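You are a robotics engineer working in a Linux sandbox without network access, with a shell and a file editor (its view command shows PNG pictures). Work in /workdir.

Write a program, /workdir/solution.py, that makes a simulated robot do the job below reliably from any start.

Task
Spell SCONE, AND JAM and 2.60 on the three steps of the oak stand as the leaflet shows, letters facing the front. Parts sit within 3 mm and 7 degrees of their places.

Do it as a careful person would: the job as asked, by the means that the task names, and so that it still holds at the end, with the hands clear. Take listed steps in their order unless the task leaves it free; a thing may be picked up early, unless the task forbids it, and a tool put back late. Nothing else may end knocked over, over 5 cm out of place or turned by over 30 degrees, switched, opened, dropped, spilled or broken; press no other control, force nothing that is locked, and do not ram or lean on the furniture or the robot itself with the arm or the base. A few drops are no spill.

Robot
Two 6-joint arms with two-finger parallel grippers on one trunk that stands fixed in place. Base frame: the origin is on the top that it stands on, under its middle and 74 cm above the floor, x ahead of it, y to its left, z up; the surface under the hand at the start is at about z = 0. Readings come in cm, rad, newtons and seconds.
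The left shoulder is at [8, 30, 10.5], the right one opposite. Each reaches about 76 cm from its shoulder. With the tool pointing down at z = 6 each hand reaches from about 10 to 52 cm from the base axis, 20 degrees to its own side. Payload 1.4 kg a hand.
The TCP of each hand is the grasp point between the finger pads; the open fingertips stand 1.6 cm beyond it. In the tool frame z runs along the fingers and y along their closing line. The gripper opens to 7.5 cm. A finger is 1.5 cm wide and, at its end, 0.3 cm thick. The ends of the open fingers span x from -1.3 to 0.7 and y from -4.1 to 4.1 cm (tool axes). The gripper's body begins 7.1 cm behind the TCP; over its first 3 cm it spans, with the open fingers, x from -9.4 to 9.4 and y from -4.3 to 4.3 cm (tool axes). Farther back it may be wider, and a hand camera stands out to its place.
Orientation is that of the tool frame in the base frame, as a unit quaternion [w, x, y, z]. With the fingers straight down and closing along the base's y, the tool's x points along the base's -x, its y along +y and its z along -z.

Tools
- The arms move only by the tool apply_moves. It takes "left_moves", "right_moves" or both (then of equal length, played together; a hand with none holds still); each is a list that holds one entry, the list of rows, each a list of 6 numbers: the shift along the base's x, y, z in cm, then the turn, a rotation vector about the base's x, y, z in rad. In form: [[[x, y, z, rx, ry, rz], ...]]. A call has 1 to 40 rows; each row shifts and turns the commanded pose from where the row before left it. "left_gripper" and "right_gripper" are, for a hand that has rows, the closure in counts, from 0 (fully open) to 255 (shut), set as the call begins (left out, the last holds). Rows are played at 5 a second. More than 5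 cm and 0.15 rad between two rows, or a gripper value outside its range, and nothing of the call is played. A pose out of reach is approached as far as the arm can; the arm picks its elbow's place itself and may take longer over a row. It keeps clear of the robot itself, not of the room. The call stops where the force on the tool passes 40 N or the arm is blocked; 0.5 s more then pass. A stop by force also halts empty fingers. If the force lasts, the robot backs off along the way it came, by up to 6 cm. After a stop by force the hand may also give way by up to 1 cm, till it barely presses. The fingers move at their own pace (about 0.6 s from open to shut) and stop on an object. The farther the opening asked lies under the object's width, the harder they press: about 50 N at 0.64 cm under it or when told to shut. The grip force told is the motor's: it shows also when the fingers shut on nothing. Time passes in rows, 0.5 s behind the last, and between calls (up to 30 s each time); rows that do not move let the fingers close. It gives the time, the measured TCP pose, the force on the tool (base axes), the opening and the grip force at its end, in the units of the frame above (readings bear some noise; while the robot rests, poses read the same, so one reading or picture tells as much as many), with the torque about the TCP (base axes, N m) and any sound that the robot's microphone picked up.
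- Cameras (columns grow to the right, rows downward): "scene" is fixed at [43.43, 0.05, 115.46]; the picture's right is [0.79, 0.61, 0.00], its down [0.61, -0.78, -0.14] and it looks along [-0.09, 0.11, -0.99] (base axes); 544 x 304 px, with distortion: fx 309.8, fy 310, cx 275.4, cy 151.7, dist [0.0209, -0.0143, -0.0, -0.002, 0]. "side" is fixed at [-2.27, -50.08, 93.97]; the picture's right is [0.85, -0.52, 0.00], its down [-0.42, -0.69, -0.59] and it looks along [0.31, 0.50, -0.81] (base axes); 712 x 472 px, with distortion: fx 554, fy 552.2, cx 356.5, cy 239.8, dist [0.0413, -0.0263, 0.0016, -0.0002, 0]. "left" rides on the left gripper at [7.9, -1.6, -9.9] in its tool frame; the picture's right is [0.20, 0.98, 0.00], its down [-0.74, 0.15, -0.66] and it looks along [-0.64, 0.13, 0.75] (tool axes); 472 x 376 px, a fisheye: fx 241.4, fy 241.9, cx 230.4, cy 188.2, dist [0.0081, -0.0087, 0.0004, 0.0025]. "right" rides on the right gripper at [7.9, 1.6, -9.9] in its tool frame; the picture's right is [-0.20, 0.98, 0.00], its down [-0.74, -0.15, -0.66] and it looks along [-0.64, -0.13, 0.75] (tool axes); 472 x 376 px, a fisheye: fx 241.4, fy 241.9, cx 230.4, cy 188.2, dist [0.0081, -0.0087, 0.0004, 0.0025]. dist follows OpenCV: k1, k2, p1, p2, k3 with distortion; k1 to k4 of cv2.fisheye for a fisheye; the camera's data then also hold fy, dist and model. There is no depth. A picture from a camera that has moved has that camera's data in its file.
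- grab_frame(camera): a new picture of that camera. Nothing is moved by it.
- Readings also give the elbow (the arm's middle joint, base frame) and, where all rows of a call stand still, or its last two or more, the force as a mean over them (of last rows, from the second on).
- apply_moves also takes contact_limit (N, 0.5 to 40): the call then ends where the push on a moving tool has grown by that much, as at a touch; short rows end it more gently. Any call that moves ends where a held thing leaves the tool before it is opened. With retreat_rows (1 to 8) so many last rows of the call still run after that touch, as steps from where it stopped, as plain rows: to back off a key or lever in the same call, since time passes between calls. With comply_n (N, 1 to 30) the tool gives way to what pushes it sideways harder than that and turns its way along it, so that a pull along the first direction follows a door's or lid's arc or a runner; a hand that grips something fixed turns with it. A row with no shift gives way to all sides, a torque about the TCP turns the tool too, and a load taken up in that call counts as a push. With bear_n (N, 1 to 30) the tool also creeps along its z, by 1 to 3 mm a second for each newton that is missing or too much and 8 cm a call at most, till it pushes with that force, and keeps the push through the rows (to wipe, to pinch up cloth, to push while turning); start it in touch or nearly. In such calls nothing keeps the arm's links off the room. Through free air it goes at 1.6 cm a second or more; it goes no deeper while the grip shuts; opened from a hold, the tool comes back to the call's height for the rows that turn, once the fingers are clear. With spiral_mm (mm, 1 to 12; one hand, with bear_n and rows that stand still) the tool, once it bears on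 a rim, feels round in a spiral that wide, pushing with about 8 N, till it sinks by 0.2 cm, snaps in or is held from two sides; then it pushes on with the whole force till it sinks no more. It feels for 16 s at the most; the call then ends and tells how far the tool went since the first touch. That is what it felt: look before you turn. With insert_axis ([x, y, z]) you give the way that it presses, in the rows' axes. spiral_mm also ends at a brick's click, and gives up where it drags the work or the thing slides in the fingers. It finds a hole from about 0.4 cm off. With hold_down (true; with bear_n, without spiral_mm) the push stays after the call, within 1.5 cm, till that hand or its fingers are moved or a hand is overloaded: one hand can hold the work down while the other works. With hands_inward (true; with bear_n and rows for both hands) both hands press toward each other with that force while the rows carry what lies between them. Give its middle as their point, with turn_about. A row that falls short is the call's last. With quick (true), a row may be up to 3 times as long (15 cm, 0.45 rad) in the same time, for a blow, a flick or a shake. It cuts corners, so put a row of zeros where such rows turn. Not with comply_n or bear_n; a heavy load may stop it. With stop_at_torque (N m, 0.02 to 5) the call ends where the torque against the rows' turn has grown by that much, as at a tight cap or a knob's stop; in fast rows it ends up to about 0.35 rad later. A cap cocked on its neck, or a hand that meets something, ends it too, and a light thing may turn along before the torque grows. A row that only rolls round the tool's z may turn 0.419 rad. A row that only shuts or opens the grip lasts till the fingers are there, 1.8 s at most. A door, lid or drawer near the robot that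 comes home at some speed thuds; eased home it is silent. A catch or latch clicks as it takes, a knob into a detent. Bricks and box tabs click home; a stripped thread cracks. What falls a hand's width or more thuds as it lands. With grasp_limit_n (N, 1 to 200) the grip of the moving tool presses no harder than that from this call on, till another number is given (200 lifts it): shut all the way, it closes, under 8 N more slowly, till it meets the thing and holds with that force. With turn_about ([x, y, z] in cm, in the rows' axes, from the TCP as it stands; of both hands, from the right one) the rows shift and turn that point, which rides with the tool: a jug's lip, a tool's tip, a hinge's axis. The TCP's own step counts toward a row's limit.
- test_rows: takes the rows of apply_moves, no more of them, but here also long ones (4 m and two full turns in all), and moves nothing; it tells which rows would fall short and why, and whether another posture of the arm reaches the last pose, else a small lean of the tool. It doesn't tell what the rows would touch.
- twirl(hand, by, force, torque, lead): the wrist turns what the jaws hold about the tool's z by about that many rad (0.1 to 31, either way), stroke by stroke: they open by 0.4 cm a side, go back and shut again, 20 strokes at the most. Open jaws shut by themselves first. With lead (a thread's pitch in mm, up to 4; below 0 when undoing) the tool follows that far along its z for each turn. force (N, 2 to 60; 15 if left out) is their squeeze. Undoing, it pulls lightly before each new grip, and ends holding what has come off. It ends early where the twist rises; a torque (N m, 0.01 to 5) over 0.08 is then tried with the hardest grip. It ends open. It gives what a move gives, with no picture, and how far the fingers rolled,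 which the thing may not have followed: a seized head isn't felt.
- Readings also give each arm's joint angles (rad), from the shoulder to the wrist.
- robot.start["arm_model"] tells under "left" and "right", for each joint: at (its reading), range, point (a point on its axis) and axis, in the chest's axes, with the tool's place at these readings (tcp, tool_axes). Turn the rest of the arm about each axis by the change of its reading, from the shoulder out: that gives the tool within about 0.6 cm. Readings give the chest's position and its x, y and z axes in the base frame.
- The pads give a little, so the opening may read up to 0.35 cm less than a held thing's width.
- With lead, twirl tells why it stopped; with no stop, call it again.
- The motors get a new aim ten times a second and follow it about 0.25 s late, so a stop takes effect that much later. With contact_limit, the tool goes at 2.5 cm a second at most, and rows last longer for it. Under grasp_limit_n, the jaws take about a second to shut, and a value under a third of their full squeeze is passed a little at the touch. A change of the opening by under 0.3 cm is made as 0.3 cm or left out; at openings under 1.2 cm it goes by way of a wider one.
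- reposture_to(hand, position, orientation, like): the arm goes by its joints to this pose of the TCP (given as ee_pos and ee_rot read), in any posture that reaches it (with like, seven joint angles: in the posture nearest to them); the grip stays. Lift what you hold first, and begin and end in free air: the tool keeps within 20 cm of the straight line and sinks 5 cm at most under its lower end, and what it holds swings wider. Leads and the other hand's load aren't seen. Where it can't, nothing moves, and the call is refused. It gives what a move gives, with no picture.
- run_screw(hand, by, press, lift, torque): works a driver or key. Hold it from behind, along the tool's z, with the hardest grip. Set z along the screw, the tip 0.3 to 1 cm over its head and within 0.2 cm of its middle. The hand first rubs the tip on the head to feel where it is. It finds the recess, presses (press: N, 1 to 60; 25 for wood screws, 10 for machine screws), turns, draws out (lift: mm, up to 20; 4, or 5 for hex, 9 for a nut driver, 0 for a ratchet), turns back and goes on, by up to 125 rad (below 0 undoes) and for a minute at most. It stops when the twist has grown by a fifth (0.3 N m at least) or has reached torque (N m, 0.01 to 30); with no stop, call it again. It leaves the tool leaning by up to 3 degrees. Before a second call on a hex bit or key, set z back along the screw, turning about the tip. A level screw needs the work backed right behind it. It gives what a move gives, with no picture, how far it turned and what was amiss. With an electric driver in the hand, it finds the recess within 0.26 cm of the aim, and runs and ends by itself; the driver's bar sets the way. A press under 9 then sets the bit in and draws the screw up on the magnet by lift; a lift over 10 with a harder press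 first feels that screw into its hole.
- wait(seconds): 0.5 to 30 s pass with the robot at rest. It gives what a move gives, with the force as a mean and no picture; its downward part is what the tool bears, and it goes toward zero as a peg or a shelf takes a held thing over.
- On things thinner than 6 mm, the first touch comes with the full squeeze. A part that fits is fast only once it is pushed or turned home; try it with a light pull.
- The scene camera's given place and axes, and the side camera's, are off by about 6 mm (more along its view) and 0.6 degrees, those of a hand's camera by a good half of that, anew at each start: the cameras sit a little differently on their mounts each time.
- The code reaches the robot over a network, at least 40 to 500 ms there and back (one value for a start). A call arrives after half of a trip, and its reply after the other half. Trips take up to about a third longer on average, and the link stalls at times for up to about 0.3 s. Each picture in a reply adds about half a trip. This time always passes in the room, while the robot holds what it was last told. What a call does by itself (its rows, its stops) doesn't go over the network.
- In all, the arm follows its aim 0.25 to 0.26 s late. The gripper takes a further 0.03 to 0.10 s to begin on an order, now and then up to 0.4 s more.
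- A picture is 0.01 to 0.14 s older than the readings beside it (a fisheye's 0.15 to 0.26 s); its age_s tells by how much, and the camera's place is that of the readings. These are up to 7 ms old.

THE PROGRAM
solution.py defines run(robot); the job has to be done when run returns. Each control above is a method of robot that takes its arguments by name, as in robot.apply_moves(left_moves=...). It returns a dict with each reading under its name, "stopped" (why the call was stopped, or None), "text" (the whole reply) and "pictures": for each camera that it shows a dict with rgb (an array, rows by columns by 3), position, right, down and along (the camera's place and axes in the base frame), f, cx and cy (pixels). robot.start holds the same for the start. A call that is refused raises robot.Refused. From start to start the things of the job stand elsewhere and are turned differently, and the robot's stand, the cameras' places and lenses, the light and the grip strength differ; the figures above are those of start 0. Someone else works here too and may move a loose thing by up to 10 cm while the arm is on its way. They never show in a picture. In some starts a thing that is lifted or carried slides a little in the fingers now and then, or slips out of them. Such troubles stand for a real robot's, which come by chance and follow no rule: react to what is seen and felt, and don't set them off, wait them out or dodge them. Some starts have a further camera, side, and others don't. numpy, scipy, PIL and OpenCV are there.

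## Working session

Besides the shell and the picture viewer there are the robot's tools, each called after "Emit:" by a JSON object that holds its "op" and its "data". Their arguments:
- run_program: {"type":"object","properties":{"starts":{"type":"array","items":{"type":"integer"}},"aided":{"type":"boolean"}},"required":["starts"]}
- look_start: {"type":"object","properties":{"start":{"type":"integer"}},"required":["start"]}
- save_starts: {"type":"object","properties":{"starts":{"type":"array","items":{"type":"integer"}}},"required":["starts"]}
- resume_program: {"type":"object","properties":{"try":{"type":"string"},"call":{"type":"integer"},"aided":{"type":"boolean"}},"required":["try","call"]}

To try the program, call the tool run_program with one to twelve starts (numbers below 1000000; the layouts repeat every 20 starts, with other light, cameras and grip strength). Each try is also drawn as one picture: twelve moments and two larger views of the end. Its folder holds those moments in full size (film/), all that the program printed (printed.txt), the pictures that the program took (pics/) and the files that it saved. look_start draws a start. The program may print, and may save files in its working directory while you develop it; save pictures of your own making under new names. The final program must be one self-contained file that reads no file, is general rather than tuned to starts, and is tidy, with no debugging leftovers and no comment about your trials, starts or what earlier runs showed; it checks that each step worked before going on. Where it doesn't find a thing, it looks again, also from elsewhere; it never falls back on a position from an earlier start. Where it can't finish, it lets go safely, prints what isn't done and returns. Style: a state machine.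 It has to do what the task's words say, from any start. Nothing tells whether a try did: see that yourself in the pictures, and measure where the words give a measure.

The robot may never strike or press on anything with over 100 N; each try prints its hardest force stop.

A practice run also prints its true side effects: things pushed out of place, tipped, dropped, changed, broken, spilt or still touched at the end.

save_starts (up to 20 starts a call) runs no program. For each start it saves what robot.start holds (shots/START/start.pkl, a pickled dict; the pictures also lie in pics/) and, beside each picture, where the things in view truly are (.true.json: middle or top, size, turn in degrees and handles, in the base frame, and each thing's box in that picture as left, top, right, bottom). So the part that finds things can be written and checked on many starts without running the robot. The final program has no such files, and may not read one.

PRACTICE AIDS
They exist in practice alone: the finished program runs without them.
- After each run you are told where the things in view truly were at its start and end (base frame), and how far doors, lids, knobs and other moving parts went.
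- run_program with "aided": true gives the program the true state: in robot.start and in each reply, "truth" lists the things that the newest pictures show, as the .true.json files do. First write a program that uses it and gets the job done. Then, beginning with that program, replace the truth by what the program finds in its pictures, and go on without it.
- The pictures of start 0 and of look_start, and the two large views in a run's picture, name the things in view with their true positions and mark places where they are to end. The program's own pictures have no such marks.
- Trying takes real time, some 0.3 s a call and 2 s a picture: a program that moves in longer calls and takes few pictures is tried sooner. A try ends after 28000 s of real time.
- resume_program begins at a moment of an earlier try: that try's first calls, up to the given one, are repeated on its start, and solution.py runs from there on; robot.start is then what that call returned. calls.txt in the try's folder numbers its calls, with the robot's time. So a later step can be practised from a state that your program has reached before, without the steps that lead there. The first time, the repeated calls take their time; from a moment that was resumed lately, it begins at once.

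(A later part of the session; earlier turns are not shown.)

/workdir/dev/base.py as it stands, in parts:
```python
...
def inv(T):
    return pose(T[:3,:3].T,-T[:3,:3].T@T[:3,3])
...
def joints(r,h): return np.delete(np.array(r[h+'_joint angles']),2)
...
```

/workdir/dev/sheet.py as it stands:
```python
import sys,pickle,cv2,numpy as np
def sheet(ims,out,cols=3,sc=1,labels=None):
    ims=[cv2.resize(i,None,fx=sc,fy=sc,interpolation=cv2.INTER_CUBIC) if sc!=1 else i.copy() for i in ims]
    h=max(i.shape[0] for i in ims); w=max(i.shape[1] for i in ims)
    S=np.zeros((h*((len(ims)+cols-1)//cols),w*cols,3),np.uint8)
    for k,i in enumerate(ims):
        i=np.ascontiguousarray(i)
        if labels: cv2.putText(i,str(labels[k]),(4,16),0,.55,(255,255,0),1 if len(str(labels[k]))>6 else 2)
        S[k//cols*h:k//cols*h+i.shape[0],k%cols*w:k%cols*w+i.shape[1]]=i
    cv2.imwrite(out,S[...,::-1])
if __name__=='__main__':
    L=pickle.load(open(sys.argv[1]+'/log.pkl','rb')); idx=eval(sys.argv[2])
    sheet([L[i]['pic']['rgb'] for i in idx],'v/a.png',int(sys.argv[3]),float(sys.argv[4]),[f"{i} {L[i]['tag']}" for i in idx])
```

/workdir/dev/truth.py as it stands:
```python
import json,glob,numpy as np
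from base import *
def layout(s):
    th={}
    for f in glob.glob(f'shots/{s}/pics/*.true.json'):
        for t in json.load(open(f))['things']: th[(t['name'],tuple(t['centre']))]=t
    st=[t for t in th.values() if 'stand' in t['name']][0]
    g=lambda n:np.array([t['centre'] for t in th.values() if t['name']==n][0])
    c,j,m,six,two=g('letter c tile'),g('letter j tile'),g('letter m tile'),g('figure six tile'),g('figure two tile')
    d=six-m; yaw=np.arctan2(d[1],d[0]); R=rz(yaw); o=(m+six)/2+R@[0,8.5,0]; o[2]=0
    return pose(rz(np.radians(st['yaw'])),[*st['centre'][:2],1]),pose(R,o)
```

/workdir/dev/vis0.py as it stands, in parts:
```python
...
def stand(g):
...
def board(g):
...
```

```bash
cd /workdir; mkdir -p src; cat > src/a_geometry.py <<'E'
"""Spell SCONE / AND JAM / 2.60 on the oak letter stand.

The stand, the tile board and the tiles are found by fitting wire models of them to the edges in
the pictures. Every look through a hand's camera also calibrates that arm. A tile is taken by its
faces, carried along a planned path, lined up over its slot by sight and eased in. A tile that no
arm can bring over in one go changes hands in a spare slot. `Job` is the state machine.

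Lengths are in cm and angles in rad; a pose is a 4 x 4 matrix.
"""
import base64
import itertools
import zlib
from collections import namedtuple

import cv2
import numpy as np
from scipy.optimize import linear_sum_assignment
from scipy.spatial.transform import Rotation

DEGREE = np.pi / 180
RANDOM = np.random.default_rng(0)


# ---------------------------------------------------------------------------------------- poses

def shift(x=0.0, y=0.0, z=0.0):
    pose = np.eye(4)
    pose[:3, 3] = x, y, z
    return pose


def twist(vector):
    """The pose (or poses) of a rotation vector followed by a shift."""
    vector = np.asarray(vector, float)
    pose = np.zeros(vector.shape[:-1] + (4, 4))
    pose[..., :3, :3] = Rotation.from_rotvec(vector[..., :3]).as_matrix()
    pose[..., :3, 3] = vector[..., 3:]
    pose[..., 3, 3] = 1
    return pose


def untwist(pose):
    return np.r_[Rotation.from_matrix(pose[:3, :3]).as_rotvec(), pose[:3, 3]]


def turn(axis, angle):
    """The turn (or turns) about the x, y or z axis."""
    return twist(np.multiply.outer(angle, np.eye(6)["xyz".index(axis)]))


def planar(x, y, yaw, z=0.0):
    return shift(x, y, z) @ turn("z", yaw)


def heading(pose):
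    return np.arctan2(pose[1, 0], pose[0, 0])


def inverse(pose):
    return np.linalg.inv(pose)


def apply(pose, points):
    return np.asarray(points, float) @ np.swapaxes(pose[..., :3, :3], -1, -2) + (
        pose[:3, 3] if pose.ndim == 2 else pose[:, None, :3, 3])


def step_between(start, end):
    """The row of apply_moves that leads from one pose to the other."""
    return np.r_[end[:3, 3] - start[:3, 3], untwist(end @ inverse(start))[:3]]


def unit(vectors):
    return vectors / (np.linalg.norm(vectors, axis=-1, keepdims=True) + 1e-12)


def slopes(function, x, step=1e-4):
    """A function's value at x and its Jacobian."""
    value = function(x)
    return value, np.stack([(function(x + step * e) - value) / step for e in np.eye(len(x))], -1)


# ----------------------------------------------------------------------------------- kinematics

UPPER_ARM, FOREARM, WRIST, FOREARM_BEND = 26.4, 25.23, 7.4, 1.8109
WRIST_TO_TCP = np.array([4.4, 0.0, 16.63])
JOINT_MIN = np.array([-2.58, -1.536, 0.035, -1.536, 0.035, -2.059])
JOINT_MAX = np.array([3.02, 2.059, 3.054, 1.536, 3.107, 2.059])
JOINT_LEVER = np.array([50.0, 45.0, 40.0, 28.0, 21.0, 13.0])
DOWN = np.diag([-1.0, 1.0, -1.0, 1.0])


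def arm_foot(side):
    return np.array([6.0, 30.0 * side, 10.5])


def forward(side, joints):
    """The tool's pose, and the places of shoulder, elbow and both wrist joints."""
    q = np.moveaxis(np.asarray(joints, float), -1, 0)
    swing, bend, pitch = -side * q[0], FOREARM_BEND - q[1] - q[2], q[1] + q[2] + q[3] - np.pi
    out = np.cumsum([2.0 + 0 * swing, UPPER_ARM * np.sin(q[1]), FOREARM * np.cos(bend),
                     -WRIST * np.sin(pitch)], 0)
    up = np.cumsum([0 * swing, UPPER_ARM * np.cos(q[1]), FOREARM * np.sin(bend),
                    -WRIST * np.cos(pitch)], 0)
    chain = np.stack([out * np.cos(swing), out * np.sin(swing), up], -1) + arm_foot(side)
    tool = (turn("z", swing) @ turn("y", pitch) @ turn("x", side * (q[4] - np.pi / 2))
            @ turn("z", side * q[5]) @ DOWN)
    tool[..., :3, 3] = chain[3] + tool[..., :3, :3] @ WRIST_TO_TCP
    return tool, chain


def backward(side, tool):
    """The joint angles of a tool pose (or poses); NaN where it is out of reach."""
    wrist = tool[..., :3, 3] - tool[..., :3, :3] @ WRIST_TO_TCP - arm_foot(side)
    swing = np.arctan2(wrist[..., 1], wrist[..., 0])
    m = turn("z", -swing) @ tool @ DOWN
    pitch = np.arctan2(m[..., 0, 2], m[..., 2, 2])
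    out = np.hypot(wrist[..., 0], wrist[..., 1]) - 2.0 + WRIST * np.sin(pitch)
    up = wrist[..., 2] + WRIST * np.cos(pitch)
    span, rise = np.hypot(out, up), np.arctan2(up, out)
    with np.errstate(invalid="ignore"):
        upper = np.arccos((UPPER_ARM ** 2 + span ** 2 - FOREARM ** 2) / (2 * UPPER_ARM * span))
        lower = np.arccos((FOREARM ** 2 + span ** 2 - UPPER_ARM ** 2) / (2 * FOREARM * span))
    shoulder = np.pi / 2 - rise - upper
    elbow = FOREARM_BEND - shoulder - rise + lower
    return np.stack([-side * swing, shoulder, elbow, pitch + np.pi - shoulder - elbow,
                     np.pi / 2 - side * np.arcsin(np.clip(m[..., 1, 2], -1, 1)),
                     side * np.arctan2(m[..., 1, 0], m[..., 1, 1])], -1)


def joint_room(joints):
    """How far the nearest joint is from its stop."""
    return np.nan_to_num(np.minimum(joints - JOINT_MIN, JOINT_MAX - joints).min(-1), nan=-1.0)


E
cat > src/b_shapes.py <<'E'
# --------------------------------------------------------------------------------------- shapes

class Boxes:
    """Solid boxes, each given by two corners, that lie square in one frame."""

    def __init__(self, corners, frame=np.eye(4), grow=0.0):
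        corners = np.array(corners, float).reshape(-1, 2, 3)
        self.low, self.high = corners.min(1) - grow, corners.max(1) + grow
        self.into_frame = inverse(frame)

    def distance(self, points, horizon=8.0):
        """Each point's distance from the boxes (below zero inside), exact up to the horizon."""
        points = apply(self.into_frame, points)
        result = np.full(len(points), horizon)
        near = ((points > self.low.min(0) - horizon) & (points < self.high.max(0) + horizon)).all(1)
        gaps = np.maximum(self.low - points[near, None], points[near, None] - self.high)
        result[near] = (np.linalg.norm(np.maximum(gaps, 0), axis=2)
                        + np.minimum(gaps.max(2), 0)).min(1)
        return result

    def hide(self, points, eye, skin=0.03):
        """Which of the points the boxes hide from the eye."""
        points = apply(self.into_frame, points)[:, None]
        way = apply(self.into_frame, eye) - points + 1e-9
        first, second = (self.low + skin - points) / way, (self.high - skin - points) / way
        enter, leave = np.minimum(first, second).max(2), np.maximum(first, second).min(2)
        return ((enter < leave) & (leave > 0) & (enter < 1)).any(1)


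def in_sight(points, eye, solids):
    hidden = np.zeros(len(points), bool)
    for solid in solids:
        hidden[~hidden] = solid.hide(points[~hidden], eye)
    return ~hidden


# A wire model is an array of edge samples; each holds a point, the edge's direction and, where
# it is known, the direction of the edge's darker side.

def line(start, end, spacing=0.8, dark=(0, 0, 0), trim=0.15):
    start, way = np.array(start, float), np.subtract(end, start).astype(float)
    length = np.linalg.norm(way) - 2 * trim
    count = max(1, round(length / spacing))
    along = trim + length * (np.arange(count) + 0.5) / count
    return np.array([[start + a * unit(way), unit(way), dark] for a in along])


def box_wire(low, high, spacing=0.8):
    corners = itertools.product(*zip(low, high))
    return np.vstack([line(a, b, spacing) for a, b in itertools.combinations(corners, 2)
                      if np.count_nonzero(np.subtract(a, b)) == 1])


def moved(wire, pose):
    wire = wire @ pose[:3, :3].T
    wire[:, 0] += pose[:3, 3]
    return wire


# A tile's frame lies in the middle of its foot: x along the line of text, y to its back, z up.
TILE_WIDTH, TILE_THICKNESS, TILE_HEIGHT = 3.2, 0.84, 5.6
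TILE_BOX = np.array([[-TILE_WIDTH / 2, -TILE_THICKNESS / 2, 0],
                     [TILE_WIDTH / 2, TILE_THICKNESS / 2, TILE_HEIGHT]])
TILE_WIRE = box_wire(*TILE_BOX, spacing=0.5)
TILE_POINTS = np.array(list(itertools.product(*TILE_BOX.T[:2], np.linspace(0, TILE_HEIGHT, 5))))

# The frames of stand and board lie in the middle of their feet, with the same axes as a tile's.
SLOT_LENGTH, SLOT_WIDTH, SLOT_DEPTH, SLOT_PITCH = 3.35, 0.92, 1.2, 3.8
STAND_HALF, STAND_BACK = 14.5, 8.3
STEPS = [(-8.3, 2.6), (-3.1, 6.4), (2.1, 10.2), (7.3, 19.6)]    # front and top; last: back board
STAND_BOXES = [[(-STAND_HALF, y, 0), (STAND_HALF, STAND_BACK, z)] for y, z in STEPS]
MAT = np.array([42.0, 15.0, 1.0])
RACKS = [(x, y) for x in (-29.0, 29.0) for y in (8.5, 0.0, -8.5)]
RACK_BOXES = [[(x - 9.5, y - 1.3, MAT[2]), (x + 9.5, y + 1.3, MAT[2] + SLOT_DEPTH)]
              for x, y in RACKS]
FOOT_HEIGHT = {"board": 0.0, "stand": MAT[2]}

Slot = namedtuple("Slot", "owner x y z")    # the middle of its floor, in the owner's frame
STEP_SLOTS = [[Slot("stand", k * SLOT_PITCH, y + 2.6, z - SLOT_DEPTH) for k in range(-3, 4)]
              for y, z in STEPS[:3]]
RACK_SLOTS = [Slot("board", x + k * 6.2, y, MAT[2]) for x, y in RACKS for k in (-1, 0, 1)]

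# The leaflet's lines in its order, from the top step down; the tile "2" bears the point as well.
LINES = [" SCONE ", "AND JAM", "  260  "]
GOALS = {slot: glyph for text, slots in zip(LINES, STEP_SLOTS[::-1])
         for glyph, slot in zip(text, slots) if glyph != " "}


def stand_wire():
    lines = []
    for _, x, y, z in itertools.chain(*STEP_SLOTS):
        a, b, z = SLOT_LENGTH / 2, SLOT_WIDTH / 2, z + SLOT_DEPTH
        for s in (-1, 1):
            lines.append(line((x - a, y + s * b, z), (x + a, y + s * b, z), 0.8, (0, -s, 0)))
            lines.append(line((x + s * a, y - b, z), (x + s * a, y + b, z), 0.25, (-s, 0, 0), 0.2))
    outline, level = [], 0.0
    for y, z in STEPS:
        outline += [(y, level), (y, z)]
        level = z
    outline += [(STAND_BACK, level), (STAND_BACK, 0.0)]
    for before, corner in zip(np.roll(outline, 1, 0), outline):
        lines.append(line((-STAND_HALF, *corner), (STAND_HALF, *corner), 1.2))
        lines += [line((x, *before), (x, *corner)) for x in (-STAND_HALF, STAND_HALF)]
    sign = [(x, STEPS[3][0], z) for x, z in
            [(-13.5, 15.12), (13.5, 15.12), (13.5, 19.15), (-13.5, 19.15)]]
    return np.vstack(lines + [line(a, b, 1.0) for a, b in zip(np.roll(sign, 1, 0), sign)])


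def board_wire():
    x, y, z = MAT
    rim = [line((2 - x, s * y, z), (x - 2, s * y, z), 1.5) for s in (-1, 1)]
    rim += [line((s * x, 2 - y, z), (s * x, y - 2, z), 1.5) for s in (-1, 1)]
    return np.vstack(rim + [box_wire(*box) for box in RACK_BOXES])


WIRES = {"stand": stand_wire(), "board": board_wire()}
SOLIDS = {"stand": STAND_BOXES, "board": RACK_BOXES}

# A finger in tool axes: at each z, the x of its slanting back edge and its thickness.
FINGER = np.array([(1.55, -0.42, 0.28), (0.5, -1.38, 0.48), (-1.1, -2.54, 0.76),
                   (-2.0, -3.19, 1.12), (-3.5, -4.3, 1.75), (-4.9, -9.4, 2.34), (-6.3, -9.4, 2.34)])
FINGER_FRONT, FULL_GAP = 0.6, 7.5
PAD = np.array([0.0, 0.0, 1.1])     # the middle of the fingertips' pads


def finger_sections(spacing):
    zs = np.arange(FINGER[0, 0], FINGER[-1, 0], -spacing)
    return zip(zs, *(np.interp(-zs, -FINGER[:, 0], FINGER[:, k]) for k in (1, 2)))


def finger_wire(gap):
    lines = []
    for s in (-1, 1):
        outer = [(FINGER_FRONT, s * (gap / 2 + t), z) for z, _, t in FINGER[:6]]
        back = [(x, s * gap / 2, z) for z, x, _ in FINGER[:5]]
        lines += [line(a, b, 0.25, (0, -s, 0), 0.05) for a, b in itertools.pairwise(outer)]
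        lines += [line(a, b, 0.35, (1, 0, 0), 0.05) for a, b in itertools.pairwise(back)]
        tip = [(FINGER_FRONT, s * (gap / 2 + t), FINGER[0, 0]) for t in (-0.03, 0.12)]
        lines.append(line(*tip, 0.04, (0, 0, -1), 0.0))
    return np.vstack(lines)


def hand_boxes(gap):
    """What the hand hides from its own camera."""
    boxes = [[(back, s * gap / 2, z), (FINGER_FRONT, s * (gap / 2 + thickness), z + 0.7)]
             for z, back, thickness in list(finger_sections(0.7))[1:] for s in (-1, 1)]
    return boxes + [[(-9.4, -4.3 - gap / 3, -14.0), (0.8, 4.3 + gap / 3, -6.1)]]


def hand_points(side, gap):
    """Points on the skin of the fingers, the gripper, its motor and its camera, in tool axes."""
    points = []
    for z, back, thickness in finger_sections(0.45):
        for s in (-1, 1):
            points += [(x, s * (gap / 2 + thickness), z)
                       for x in np.linspace(back, FINGER_FRONT, 2 + int(-back / 2.5))]
            points += [(x, s * gap / 2, z) for x in (back, FINGER_FRONT) if z > -2]
    points += [(x, y * half, z) for half, z in ((3.7, -6.3), (4.3, -7.1), (4.3, -8.6))
               for x in np.linspace(-9.4, 0.8, 5) for y in np.linspace(-1, 1, 7)]
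    points += [(-4.4 + 3.3 * np.cos(a), 3.3 * np.sin(a), z)
               for z in (-10.5, -13.0) for a in np.arange(8) * np.pi / 4]
    camera = [(7.3, -10.9), (8.7, -9.5), (10.1, -10.9), (8.7, -12.3), (5.0, -11.0), (2.5, -11.3)]
    return np.array(points + [(x, y - 1.8 * side, z) for x, z in camera for y in (-1.1, 0, 1.1)])


E
cat > src/c_vision.py <<'E'
# --------------------------------------------------------------------------------------- vision

class Fit(namedtuple("Fit", "motion support count")):
    """The motion that lays a wire on a picture's edges, and how many samples then lie on one."""

    @property
    def share(self):
        return self.support / max(self.count, 1)


class Picture:
    def __init__(self, data):
        self.lens = data
        self.fisheye = data.get("model") == "fisheye"
        self.focal = np.array([data["f"], data.get("fy", data["f"])])
        self.centre = np.array([data["cx"], data["cy"]])
        self.dist = np.r_[data.get("dist", []), np.zeros(5)]
        self.pose = shift(*data["position"])
        axes = np.stack([data["right"], data["down"], data["along"]], 1)
        self.pose[:3, :3] = Rotation.from_matrix(axes).as_matrix()
        self.image = cv2.GaussianBlur(np.asarray(data["rgb"], np.float32), (0, 0), 0.6)

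    @property
    def eye(self):
        return self.pose[:3, 3]

    def pixels(self, points):
        x, y, z = np.moveaxis(apply(inverse(self.pose), points), -1, 0)
        k = self.dist
        if self.fisheye:
            r = np.hypot(x, y) + 1e-12
            angle = np.arctan2(r, z)
            scale = angle / r * np.polyval([k[3], k[2], k[1], k[0], 1], np.minimum(angle, 1.5) ** 2)
            u, v = x * scale, y * scale
        else:
            x, y = x / np.maximum(z, 1e-3), y / np.maximum(z, 1e-3)
            r2 = np.minimum(x * x + y * y, 2.0)
            scale = np.polyval([k[4], k[1], k[0], 1], r2)
            u = x * scale + 2 * k[2] * x * y + k[3] * (r2 + 2 * x * x)
            v = y * scale + 2 * k[3] * x * y + k[2] * (r2 + 2 * y * y)
        return np.stack([u, v], -1) * self.focal + self.centre

    def shows(self, pixels):
        size = np.array(self.image.shape[1::-1])
        inside = ((pixels > 3) & (pixels < size - 4)).all(-1)
        if self.fisheye:
            inside &= np.linalg.norm((pixels - self.centre) / self.focal, axis=-1) < 1.0
        return inside

    def sample(self, pixels, layer=None):
        """The image (or a layer of its size) at a table of pixels."""
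        pixels = np.clip(pixels, -1e4, 1e4).astype(np.float32)
        return cv2.remap(self.image if layer is None else layer, pixels[..., 0], pixels[..., 1],
                         cv2.INTER_CUBIC, borderMode=cv2.BORDER_REPLICATE)

    def visible(self, wire, solids):
        wire = wire[self.shows(self.pixels(wire[:, 0]))]
        return wire[in_sight(wire[:, 0], self.eye, solids)]

    def find_edges(self, wire, reach):
        """For each sample: its pixel, its normal, the way to the best edge and that edge's weight."""
        at = self.pixels(wire[:, 0])
        along = unit(self.pixels(wire[:, 0] + 0.02 * wire[:, 1]) - at)
        normal = along[:, ::-1] * (-1, 1)
        dark = np.sign(((self.pixels(wire[:, 0] + 0.02 * wire[:, 2]) - at) * normal).sum(1))
        dark = (dark * wire[:, 2].any(1))[:, None]
        ways = np.arange(-reach - 1, reach + 1.01, 0.5)
        across = at[:, None] + ways[:, None] * normal[:, None]
        profile = sum(self.sample(across + s * along[:, None]) for s in (-1.5, 0, 1.5)) / 3
        change = profile[:, 2:] - profile[:, :-2]
        slope = np.where(dark, -dark * change.sum(2) / 3 ** 0.5, np.linalg.norm(change, axis=2))
        before, here, after = slope[:, :-2], slope[:, 1:-1], slope[:, 2:]
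        ways = ways[2:-2]
        contrast = here / (profile[:, 2:-2].mean(2) + 40) * ((here >= before) & (here > after))
        merit = np.minimum(contrast, 0.25) * np.exp(-(ways / reach) ** 2)
        best = np.arange(len(at)), merit.argmax(1)
        bend = np.minimum(before[best] - 2 * here[best] + after[best], -1e-6)
        way = ways[best[1]] + np.clip(0.25 * (before[best] - after[best]) / bend, -0.5, 0.5)
        return at, normal, way, np.clip((contrast[best] - 0.04) / 0.12, 0, 1) * self.shows(at)

    def fit(self, wire, frame, spread, reaches, start=np.zeros(6)):
        """Move the wire onto the edges by a twist in `frame`, expected to be of size `spread`."""
        local, x = moved(wire, inverse(frame)), np.array(start, float)
        prior = np.diag(0.4 / np.square(spread))
        for reach in reaches:
            _, normal, way, weight = self.find_edges(moved(local, frame @ twist(x)), reach)
            _, jacobian = slopes(
                lambda v: (self.pixels(apply(frame @ twist(v), local[:, 0])) * normal).sum(1), x)
            step = np.zeros(6)
            for _ in range(4):
                trust = weight / (1 + ((way - jacobian @ step) / (0.3 * reach)) ** 2) ** 1.5
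                step = np.linalg.solve(jacobian.T @ (jacobian * trust[:, None]) + prior,
                                       jacobian.T @ (trust * way) - prior @ x)
            x += step
        support = weight @ np.exp(-0.5 * ((way - jacobian @ step) / 0.7) ** 2)
        return x, support - 0.25 * np.sum(np.square(x / spread))

    def match(self, wire, frame, spread, tries=1, reach=6):
        """The best fit of the wire from several first guesses."""
        if len(wire) < 8:
            return Fit(np.eye(4), 0.0, 0)
        spread = np.asarray(spread, float)
        sparse = wire[::1 + len(wire) // 450]
        narrowing = np.round(np.geomspace(reach, 2, 5) * 2) / 2
        guesses = [np.zeros(6)] + list(RANDOM.normal(size=(tries - 1, 6)) * spread)
        x, _ = max((self.fit(sparse, frame, spread, narrowing, guess) for guess in guesses),
                   key=lambda result: result[1])
        x, support = self.fit(wire, frame, spread, (2, 1.5, 1.5), x)
        return Fit(frame @ twist(x) @ inverse(frame), support, len(wire))

    def colour_layer(self, name):
        """From -1 to 1: how much each pixel looks like the oak stand or like the green board."""
        red, green, blue = np.moveaxis(cv2.GaussianBlur(self.image, (0, 0), 1.0) + 4, -1, 0)
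        redness = (red - green) / (red + green)
        if name == "board":
            return np.clip((-0.015 - redness) / 0.03, -1, 1)
        dark = np.clip((1.9 * np.median(green) + 30 - green - blue / 2) / 40, -1, 1)
        return np.minimum(np.clip((redness - 0.14) / 0.05, -1, 1), dark)


def colour_probes(name):
    """Points on a thing (weight above zero) and around it (below zero), in its own frame."""
    half = np.array([STAND_HALF, STAND_BACK]) if name == "stand" else MAT[:2]
    grid = np.array(list(itertools.product(np.linspace(-1, 1, 13), np.linspace(-1, 1, 7))))
    inner, outer = grid * (half - 1.2), grid[np.abs(grid).max(1) == 1] * (half + 2.2)
    if name == "board":
        on = np.c_[inner, np.full(len(inner), MAT[2])]
    else:
        on = np.c_[inner, [max(z for front, z in STEPS if front < y) for y in inner[:, 1]]]
        on = np.vstack([on] + [[(x, y, z) for x in np.linspace(-13, 13, 7)] for y, z in
                               [(STEPS[3][0], 13), (STAND_BACK, 4), (STAND_BACK, 11),
                                (STAND_BACK, 18)]])
    points = np.vstack([on, np.c_[outer, np.zeros(len(outer))]])
    return points, np.r_[np.full(len(on), 1 / len(on)), np.full(len(outer), -0.6 / len(outer))]


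def colour_guesses(pictures, name, count):
    """The poses on the table that best match a thing's colours."""
    points, weights = colour_probes(name)
    places = np.array(list(itertools.product(np.arange(15, 56, 1.5), np.arange(-27, 28, 1.5),
                                             [FOOT_HEIGHT[name]])))
    yaws = np.arange(-180, 180, 7.5) if name == "stand" else np.arange(-126, -53, 3.0)
    scores = np.zeros((len(yaws), len(places)))
    for picture in pictures:
        layer = picture.colour_layer(name)
        for row, yaw in zip(scores, yaws * DEGREE):
            middle = planar(35, 0, yaw, FOOT_HEIGHT[name])
            seen = in_sight(apply(middle, points), picture.eye, [Boxes(SOLIDS[name], middle)])
            pixels = picture.pixels(places[:, None] + apply(turn("z", yaw), points[seen]))
            row += (picture.sample(pixels, layer) * picture.shows(pixels)) @ weights[seen]
    best = np.argsort(-scores.max(1))[:count]
    return [planar(*places[scores[k].argmax(), :2], yaws[k] * DEGREE, FOOT_HEIGHT[name])
            for k in best]


def locate(pictures, name, others=()):
    """The pose of the stand or the board in pictures from afar, and the share of edges found."""
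    spread = (0.006, 0.006, 0.06, 1.2, 1.2, 0.3)

    def refine(pose, tries):
        fits = []
        for picture in pictures:
            wire = picture.visible(moved(WIRES[name], pose), [Boxes(SOLIDS[name], pose), *others])
            fits.append(picture.match(wire, pose, spread, tries, reach=4))
        best = max(fits, key=lambda fit: fit.support).motion @ pose
        share = sum(fit.support for fit in fits) / (100 + sum(fit.count for fit in fits))
        return planar(*best[:2, 3], heading(best), FOOT_HEIGHT[name]), share

    guesses = colour_guesses(pictures, name, 10 if name == "stand" else 3)
    if name == "stand":
        guesses += [pose @ turn("z", np.pi) for pose in guesses[:2]]
    found = sorted((refine(pose, 3) for pose in guesses), key=lambda result: -result[1])
    return max((refine(pose, 6) for pose, _ in found[:3]), key=lambda result: result[1])


E
cat > dev/t_coarse.py <<'E'
import sys,time,pickle; sys.path.insert(0,'dev')
from truth import layout
exec(''.join(open(f'src/{f}.py').read() for f in ['a_geometry','b_shapes','c_vision']))
for s in eval(sys.argv[1]):
    st=pickle.load(open(f'shots/{s}/start.pkl','rb')); S,B=layout(s%20); o=f'{s:2d}'; t=time.time()
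    for cams in (['scene'],['scene','side']):
        pics=[Picture(st['pictures'][c]) for c in cams]; oth=[]
        for name,T in (('stand',S),('board',B)):
            P,sh=locate(pics,name,oth); e=untwist(inverse(T)@P); oth=[Boxes(STAND_BOXES,P)]
            d=np.hypot(e[3],e[4]); o+=f' | {name[0]} {d:.1f} {np.degrees(e[2]):5.1f} {sh:.2f}'+('!!' if d>2.5 or abs(e[2])>.06 else '  ')
    print(o,f'{time.time()-t:.0f}s',flush=True)
E
export OMP_NUM_THREADS=1 OPENBLAS_NUM_THREADS=1; (python3 dev/t_coarse.py "range(0,30)" > /tmp/c1.txt 2>&1 &  python3 dev/t_coarse.py "range(30,60)" > /tmp/c2.txt 2>&1; wait); cat /tmp/c1.txt /tmp/c2.txt
```

```text
 0 | s 1.2  -0.1 0.58   | b 6.8  -0.1 0.43!! | s 1.2  -0.1 0.66   | b 1.3  -0.1 0.61   5s
 1 | s 6.3  -0.4 0.47!! | b 1.5  -0.3 0.49   | s 2.1   0.3 0.60   | b 0.4  -0.2 0.54   5s
 2 | s 0.6   0.7 0.63   | b 2.5   0.4 0.52   | s 0.6   0.7 0.63   | b 2.5   0.4 0.58   5s
 3 | s 1.2   0.3 0.73   | b 1.1   0.3 0.60   | s 1.2   0.3 0.63   | b 1.1   0.3 0.56   5s
 4 | s 5.0  -0.6 0.50!! | b 1.7  -0.1 0.66   | s 0.6  -0.4 0.69   | b 1.7  -0.1 0.60   5s
 5 | s 1.4   0.1 0.72   | b 1.3  -0.4 0.54   | s 3.7 -179.7 0.33!! | b 0.3   0.2 0.61   5s
 6 | s 1.4  -1.0 0.72   | b 1.5  -0.6 0.46   | s 1.4  -1.0 0.52   | b 0.1  -0.1 0.57   5s
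 7 | s 1.1   0.6 0.69   | b 1.1   0.4 0.54   | s 1.1   0.6 0.58   | b 1.1   0.4 0.59   5s
 8 | s 33.7 171.2 0.11!! | b 3.3  -0.1 0.51!! | s 0.4   0.1 0.69   | b 1.5  -0.1 0.66   4s
 9 | s 1.5   0.2 0.75   | b 1.4   0.2 0.61   | s 1.3  -0.3 0.80   | b 1.4   0.2 0.62   4s
10 | s 0.9   0.3 0.72   | b 0.9   0.5 0.69   | s 0.9   0.3 0.69   | b 0.9   0.5 0.68   4s
11 | s 0.7   0.2 0.62   | b 0.7   0.4 0.61   | s 8.2  -2.9 0.28!! | b 0.8   0.4 0.59   5s
12 | s 0.8   0.6 0.51   | b 1.1  -0.1 0.69   | s 0.8   0.6 0.53   | b 1.1  -0.1 0.70   4s
13 | s 4.3  -0.3 0.29!! | b 0.9  -0.4 0.56   | s 0.3   0.1 0.66   | b 0.9  -0.4 0.63   4s
14 | s 0.5   0.1 0.76   | b 2.6  -0.1 0.43!! | s 0.5   0.1 0.67   | b 1.9   0.6 0.58   5s
15 | s 1.7   0.5 0.53   | b 1.7   0.4 0.51   | s 1.7   0.5 0.55   | b 1.1   0.2 0.56   4s
16 | s 1.1  -0.3 0.78   | b 1.3  -0.2 0.56   | s 4.0  -0.3 0.40!! | b 1.1  -0.3 0.63   4s
17 | s 8.6  -0.3 0.39!! | b 0.4  -0.5 0.53   | s 8.1  91.0 0.15!! | b 0.4  -0.5 0.59   4s
18 | s 6.2  -0.9 0.39!! | b 1.0  -0.6 0.56   | s 2.7  11.5 0.25!! | b 0.6   0.3 0.66   5s
19 | s 0.8  -0.4 0.74   | b 0.8  -0.0 0.54   | s 0.8  -0.4 0.65   | b 0.8  -0.0 0.59   5s
20 | s 11.5   1.1 0.31!! | b 0.1   0.9 0.56   | s 0.1   0.9 0.69   | b 0.6   0.1 0.65   5s
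21 | s 0.7   0.4 0.76   | b 0.7   0.3 0.52   | s 5.2 -179.6 0.31!! | b 0.4  -0.0 0.65   5s
22 | s 0.9   0.1 0.77   | b 2.6  -0.2 0.49!! | s 0.9   0.2 0.70   | b 0.7   0.1 0.60   5s
23 | s 1.2  -0.1 0.76   | b 1.2  -0.4 0.64   | s 1.2  -0.1 0.72   | b 1.2  -0.4 0.66   5s
24 | s 0.3  -0.4 0.75   | b 3.6   0.0 0.45!! | s 0.3  -0.4 0.69   | b 4.4   0.6 0.53!! 5s
25 | s 12.8 154.8 0.32!! | b 1.7   0.3 0.60   | s 0.5 -179.6 0.22!! | b 2.3  -0.2 0.57   5s
26 | s 2.9  -0.1 0.45!! | b 6.1   0.2 0.49!! | s 0.2  -0.0 0.58   | b 0.2   0.1 0.67   5s
27 | s 1.3   0.7 0.74   | b 1.3   0.4 0.70   | s 1.3   0.7 0.68   | b 1.3   0.4 0.59   5s
28 | s 0.9   0.5 0.53   | b 1.8   0.1 0.52   | s 0.2   0.2 0.66   | b 0.9   0.1 0.64   5s
29 | s 3.0   0.0 0.41!! | b 0.3   0.0 0.60   | s 0.4  -0.1 0.77   | b 0.3   0.0 0.64   5s
30 | s 1.1   0.4 0.66   | b 1.1   0.4 0.60   | s 1.1   0.4 0.65   | b 1.1   0.4 0.60   5s
31 | s 28.7 175.4 0.27!! | b 0.8  -0.3 0.55   | s 0.3  -0.0 0.76   | b 1.2  -0.3 0.63   5s
32 | s 3.9   0.9 0.48!! | b 0.5   0.1 0.66   | s 0.5   1.0 0.55   | b 1.0  -0.2 0.69   4s
33 | s 0.5  -0.7 0.74   | b 0.1  -0.7 0.52   | s 0.5  -0.7 0.65   | b 1.2  -0.2 0.59   5s
34 | s 35.7 144.7 0.10!! | b 0.5  -0.6 0.56   | s 0.6   0.3 0.62   | b 0.5  -0.6 0.61   5s
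35 | s 1.3   0.6 0.61   | b 1.2   0.5 0.60   | s 1.3   0.6 0.61   | b 1.2   0.5 0.53   5s
36 | s 0.8  -0.5 0.42   | b 0.8  -0.0 0.55   | s 0.2  -0.1 0.59   | b 1.5  -0.1 0.61   5s
37 | s 2.2   0.1 0.70   | b 2.2   0.1 0.58   | s 2.2   0.1 0.55   | b 0.5  -0.2 0.61   5s
38 | s 0.9   0.3 0.56   | b 1.0   0.4 0.54   | s 0.3  -0.2 0.59   | b 1.3  -0.2 0.57   5s
39 | s 1.1  -0.4 0.74   | b 1.2   0.1 0.55   | s 1.1  -0.4 0.63   | b 0.2  -0.0 0.66   5s
40 | s 27.2  94.5 0.11!! | b 5.6   0.1 0.41!! | s 0.7   0.2 0.71   | b 0.8   0.1 0.55   5s
41 | s 1.8  -0.2 0.75   | b 2.0  -0.2 0.46   | s 4.3 179.8 0.33!! | b 2.5  -0.2 0.53   5s
42 | s 0.8   0.9 0.75   | b 0.9   0.5 0.53   | s 0.8   0.9 0.69   | b 2.1   0.6 0.51   5s
43 | s 1.0   0.3 0.69   | b 1.1   0.0 0.58   | s 7.2 -40.0 0.18!! | b 1.1   0.1 0.56   5s
44 | s 1.3  -0.7 0.75   | b 6.0  -0.5 0.42!! | s 1.3  -0.7 0.67   | b 4.5  -0.5 0.51!! 4s
45 | s 0.6   0.7 0.60   | b 0.5   0.4 0.52   | s 0.6   0.5 0.57   | b 0.5   0.5 0.58   4s
46 | s 1.0  -0.8 0.67   | b 0.8  -0.5 0.52   | s 1.0  -0.8 0.72   | b 0.5   0.3 0.59   4s
47 | s 0.8   0.7 0.73   | b 0.7   0.3 0.68   | s 0.8   0.7 0.62   | b 0.8  -0.3 0.46   4s
48 | s 1.9   0.6 0.57   | b 1.9   0.2 0.57   | s 10.7 -170.8 0.14!! | b 1.9   0.2 0.56   5s
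49 | s 21.1 169.2 0.24!! | b 0.0   0.5 0.70   | s 0.6   0.3 0.72   | b 0.0   0.5 0.70   5s
50 | s 1.8  -0.0 0.75   | b 1.9   0.0 0.65   | s 2.4 179.7 0.20!! | b 1.9   0.0 0.64   5s
51 | s 1.3 -179.8 0.40!! | b 2.2   0.3 0.51   | s 1.4   0.6 0.46   | b 1.9   0.3 0.62   5s
52 | s 32.8 178.0 0.14!! | b 5.0   0.2 0.47!! | s 12.8  -0.5 0.21!! | b 1.8   0.2 0.55   5s
53 | s 0.6   0.3 0.60   | b 0.7   0.3 0.58   | s 1.0  -0.1 0.72   | b 0.7   0.3 0.63   5s
54 | s 1.6   0.5 0.76   | b 1.8   0.4 0.55   | s 1.6   0.5 0.51   | b 1.8   0.4 0.53   5s
55 | s 1.4   0.6 0.60   | b 1.3   0.5 0.56   | s 12.2 -165.5 0.18!! | b 0.2  -0.2 0.49   5s
56 | s 4.8 179.7 0.36!! | b 1.2   0.1 0.59   | s 1.3  -0.4 0.60   | b 1.2   0.1 0.66   5s
57 | s 0.3   0.0 0.64   | b 0.3  -0.1 0.56   | s 3.7 -20.7 0.26!! | b 0.3  -0.1 0.64   5s
58 | s 3.2  -0.8 0.29!! | b 2.7  -0.4 0.49!! | s 0.7  -0.6 0.76   | b 0.4  -0.4 0.57   5s
59 | s 0.2  -0.1 0.75   | b 3.3   0.3 0.49!! | s 0.2  -0.1 0.60   | b 1.2   0.4 0.56   5s
```

```bash
cd /workdir; cat > dev/t_col.py <<'E'
import sys,time,pickle; sys.path.insert(0,'dev')
from truth import layout
from sheet import sheet
exec(''.join(open(f'src/{f}.py').read() for f in ['a_geometry','b_shapes','c_vision']))
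ims=[]
for s in range(60):
    st=pickle.load(open(f'shots/{s}/start.pkl','rb')); S,B=layout(s%20); p=Picture(st['pictures']['scene'])
    pts,w=colour_probes('stand'); X=apply(S,pts[w>0]); X=X[in_sight(X,p.eye,[Boxes(STAND_BOXES,S)])]
    c=p.sample(p.pixels(X)[None])[0]; pts,w=colour_probes('board'); m=p.sample(p.pixels(apply(B,pts[w>0]))[None])[0]; t=p.sample(p.pixels(np.array([[x,y,0] for x in (12,15) for y in (-20,-15,15,20)]))[None])[0]
    r=lambda c:(c[:,0]-c[:,1])/(c[:,0]+c[:,1]+8)
    if s%3==1: print(s,np.median(c,0).round(),np.percentile(r(c),[15,50,85]).round(2),'mat',np.median(m,0).round(),np.percentile(r(m),[15,40]).round(2),'table',np.median(t,0).round(),np.median(r(t)).round(2),'medg',np.median(p.image[...,1]).round())
    if s in (1,8,52,25): ims+=[st['pictures']['scene']['rgb']]+[np.dstack([(p.colour_layer(n)*127+128).astype('uint8')]*3) for n in('stand','board')]
sheet(ims,'v/a.png',3)
E
python3 dev/t_col.py
```

```text
1 [124.  90.  75.] [0.11 0.13 0.2 ] mat [120. 122. 101.] [-0.09 -0.01] table [250. 222. 165.] 0.06 medg 141.0
4 [141. 115.  87.] [0.03 0.11 0.13] mat [129. 126.  95.] [-0.06 -0.  ] table [223. 194. 127.] 0.07 medg 109.0
7 [148. 115.  88.] [0.1  0.12 0.14] mat [122. 119.  94.] [-0.06 -0.02] table [237. 203. 141.] 0.07 medg 104.0
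10 [103.  78.  60.] [0.1  0.13 0.15] mat [106. 116.  93.] [-0.09 -0.08] table [210. 174. 119.] 0.09 medg 104.0
13 [149. 123.  96.] [0.08 0.1  0.11] mat [116. 120.  94.] [-0.07 -0.  ] table [244. 204. 140.] 0.09 medg 99.0
16 [129. 100.  77.] [0.1  0.13 0.21] mat [134. 133. 104.] [-0.07 -0.01] table [254. 233. 172.] 0.04 medg 133.0
19 [124.  94.  71.] [0.1  0.13 0.17] mat [121. 121.  93.] [-0.08 -0.  ] table [235. 205. 146.] 0.07 medg 126.0
22 [121.  91.  70.] [0.11 0.13 0.17] mat [115. 112.  88.] [-0.07  0.02] table [232. 199. 142.] 0.07 medg 109.0
25 [105.  73.  50.] [0.04 0.12 0.22] mat [112. 103.  77.] [-0.03  0.07] table [247. 199. 129.] 0.1 medg 95.0
28 [137. 112.  92.] [0.09 0.1  0.12] mat [133. 140. 114.] [-0.07 -0.  ] table [253. 223. 164.] 0.06 medg 109.0
31 [168. 144. 116.] [0.07 0.08 0.09] mat [134. 145. 115.] [-0.07 -0.02] table [241. 233. 180.] 0.02 medg 123.0
34 [175. 148. 122.] [0.07 0.08 0.1 ] mat [139. 146. 119.] [-0.08 -0.06] table [254. 232. 166.] 0.05 medg 115.0
37 [118.  93.  73.] [0.06 0.11 0.14] mat [114. 124. 101.] [-0.1  -0.06] table [246. 211. 152.] 0.08 medg 111.0
40 [132. 113.  94.] [0.07 0.08 0.11] mat [103. 114.  96.] [-0.1  -0.08] table [224. 191. 140.] 0.08 medg 96.0
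43 [138. 111.  91.] [0.09 0.1  0.13] mat [127. 130. 104.] [-0.06 -0.04] table [243. 209. 153.] 0.08 medg 109.0
46 [134. 100.  73.] [0.12 0.15 0.21] mat [118. 116.  85.] [-0.07  0.01] table [253. 225. 153.] 0.06 medg 118.0
49 [166. 147. 126.] [0.06 0.07 0.09] mat [140. 156. 133.] [-0.09 -0.08] table [246. 217. 162.] 0.06 medg 116.0
52 [132. 108.  84.] [-0.03  0.09  0.11] mat [115. 115.  87.] [-0.06  0.  ] table [236. 192. 128.] 0.1 medg 94.0
55 [154. 129. 101.] [0.07 0.09 0.11] mat [141. 142. 111.] [-0.08 -0.  ] table [252. 238. 177.] 0.03 medg 124.0
58 [137. 109.  87.] [0.1  0.11 0.15] mat [120. 121.  97.] [-0.08  0.  ] table [232. 192. 136.] 0.09 medg 108.0
```

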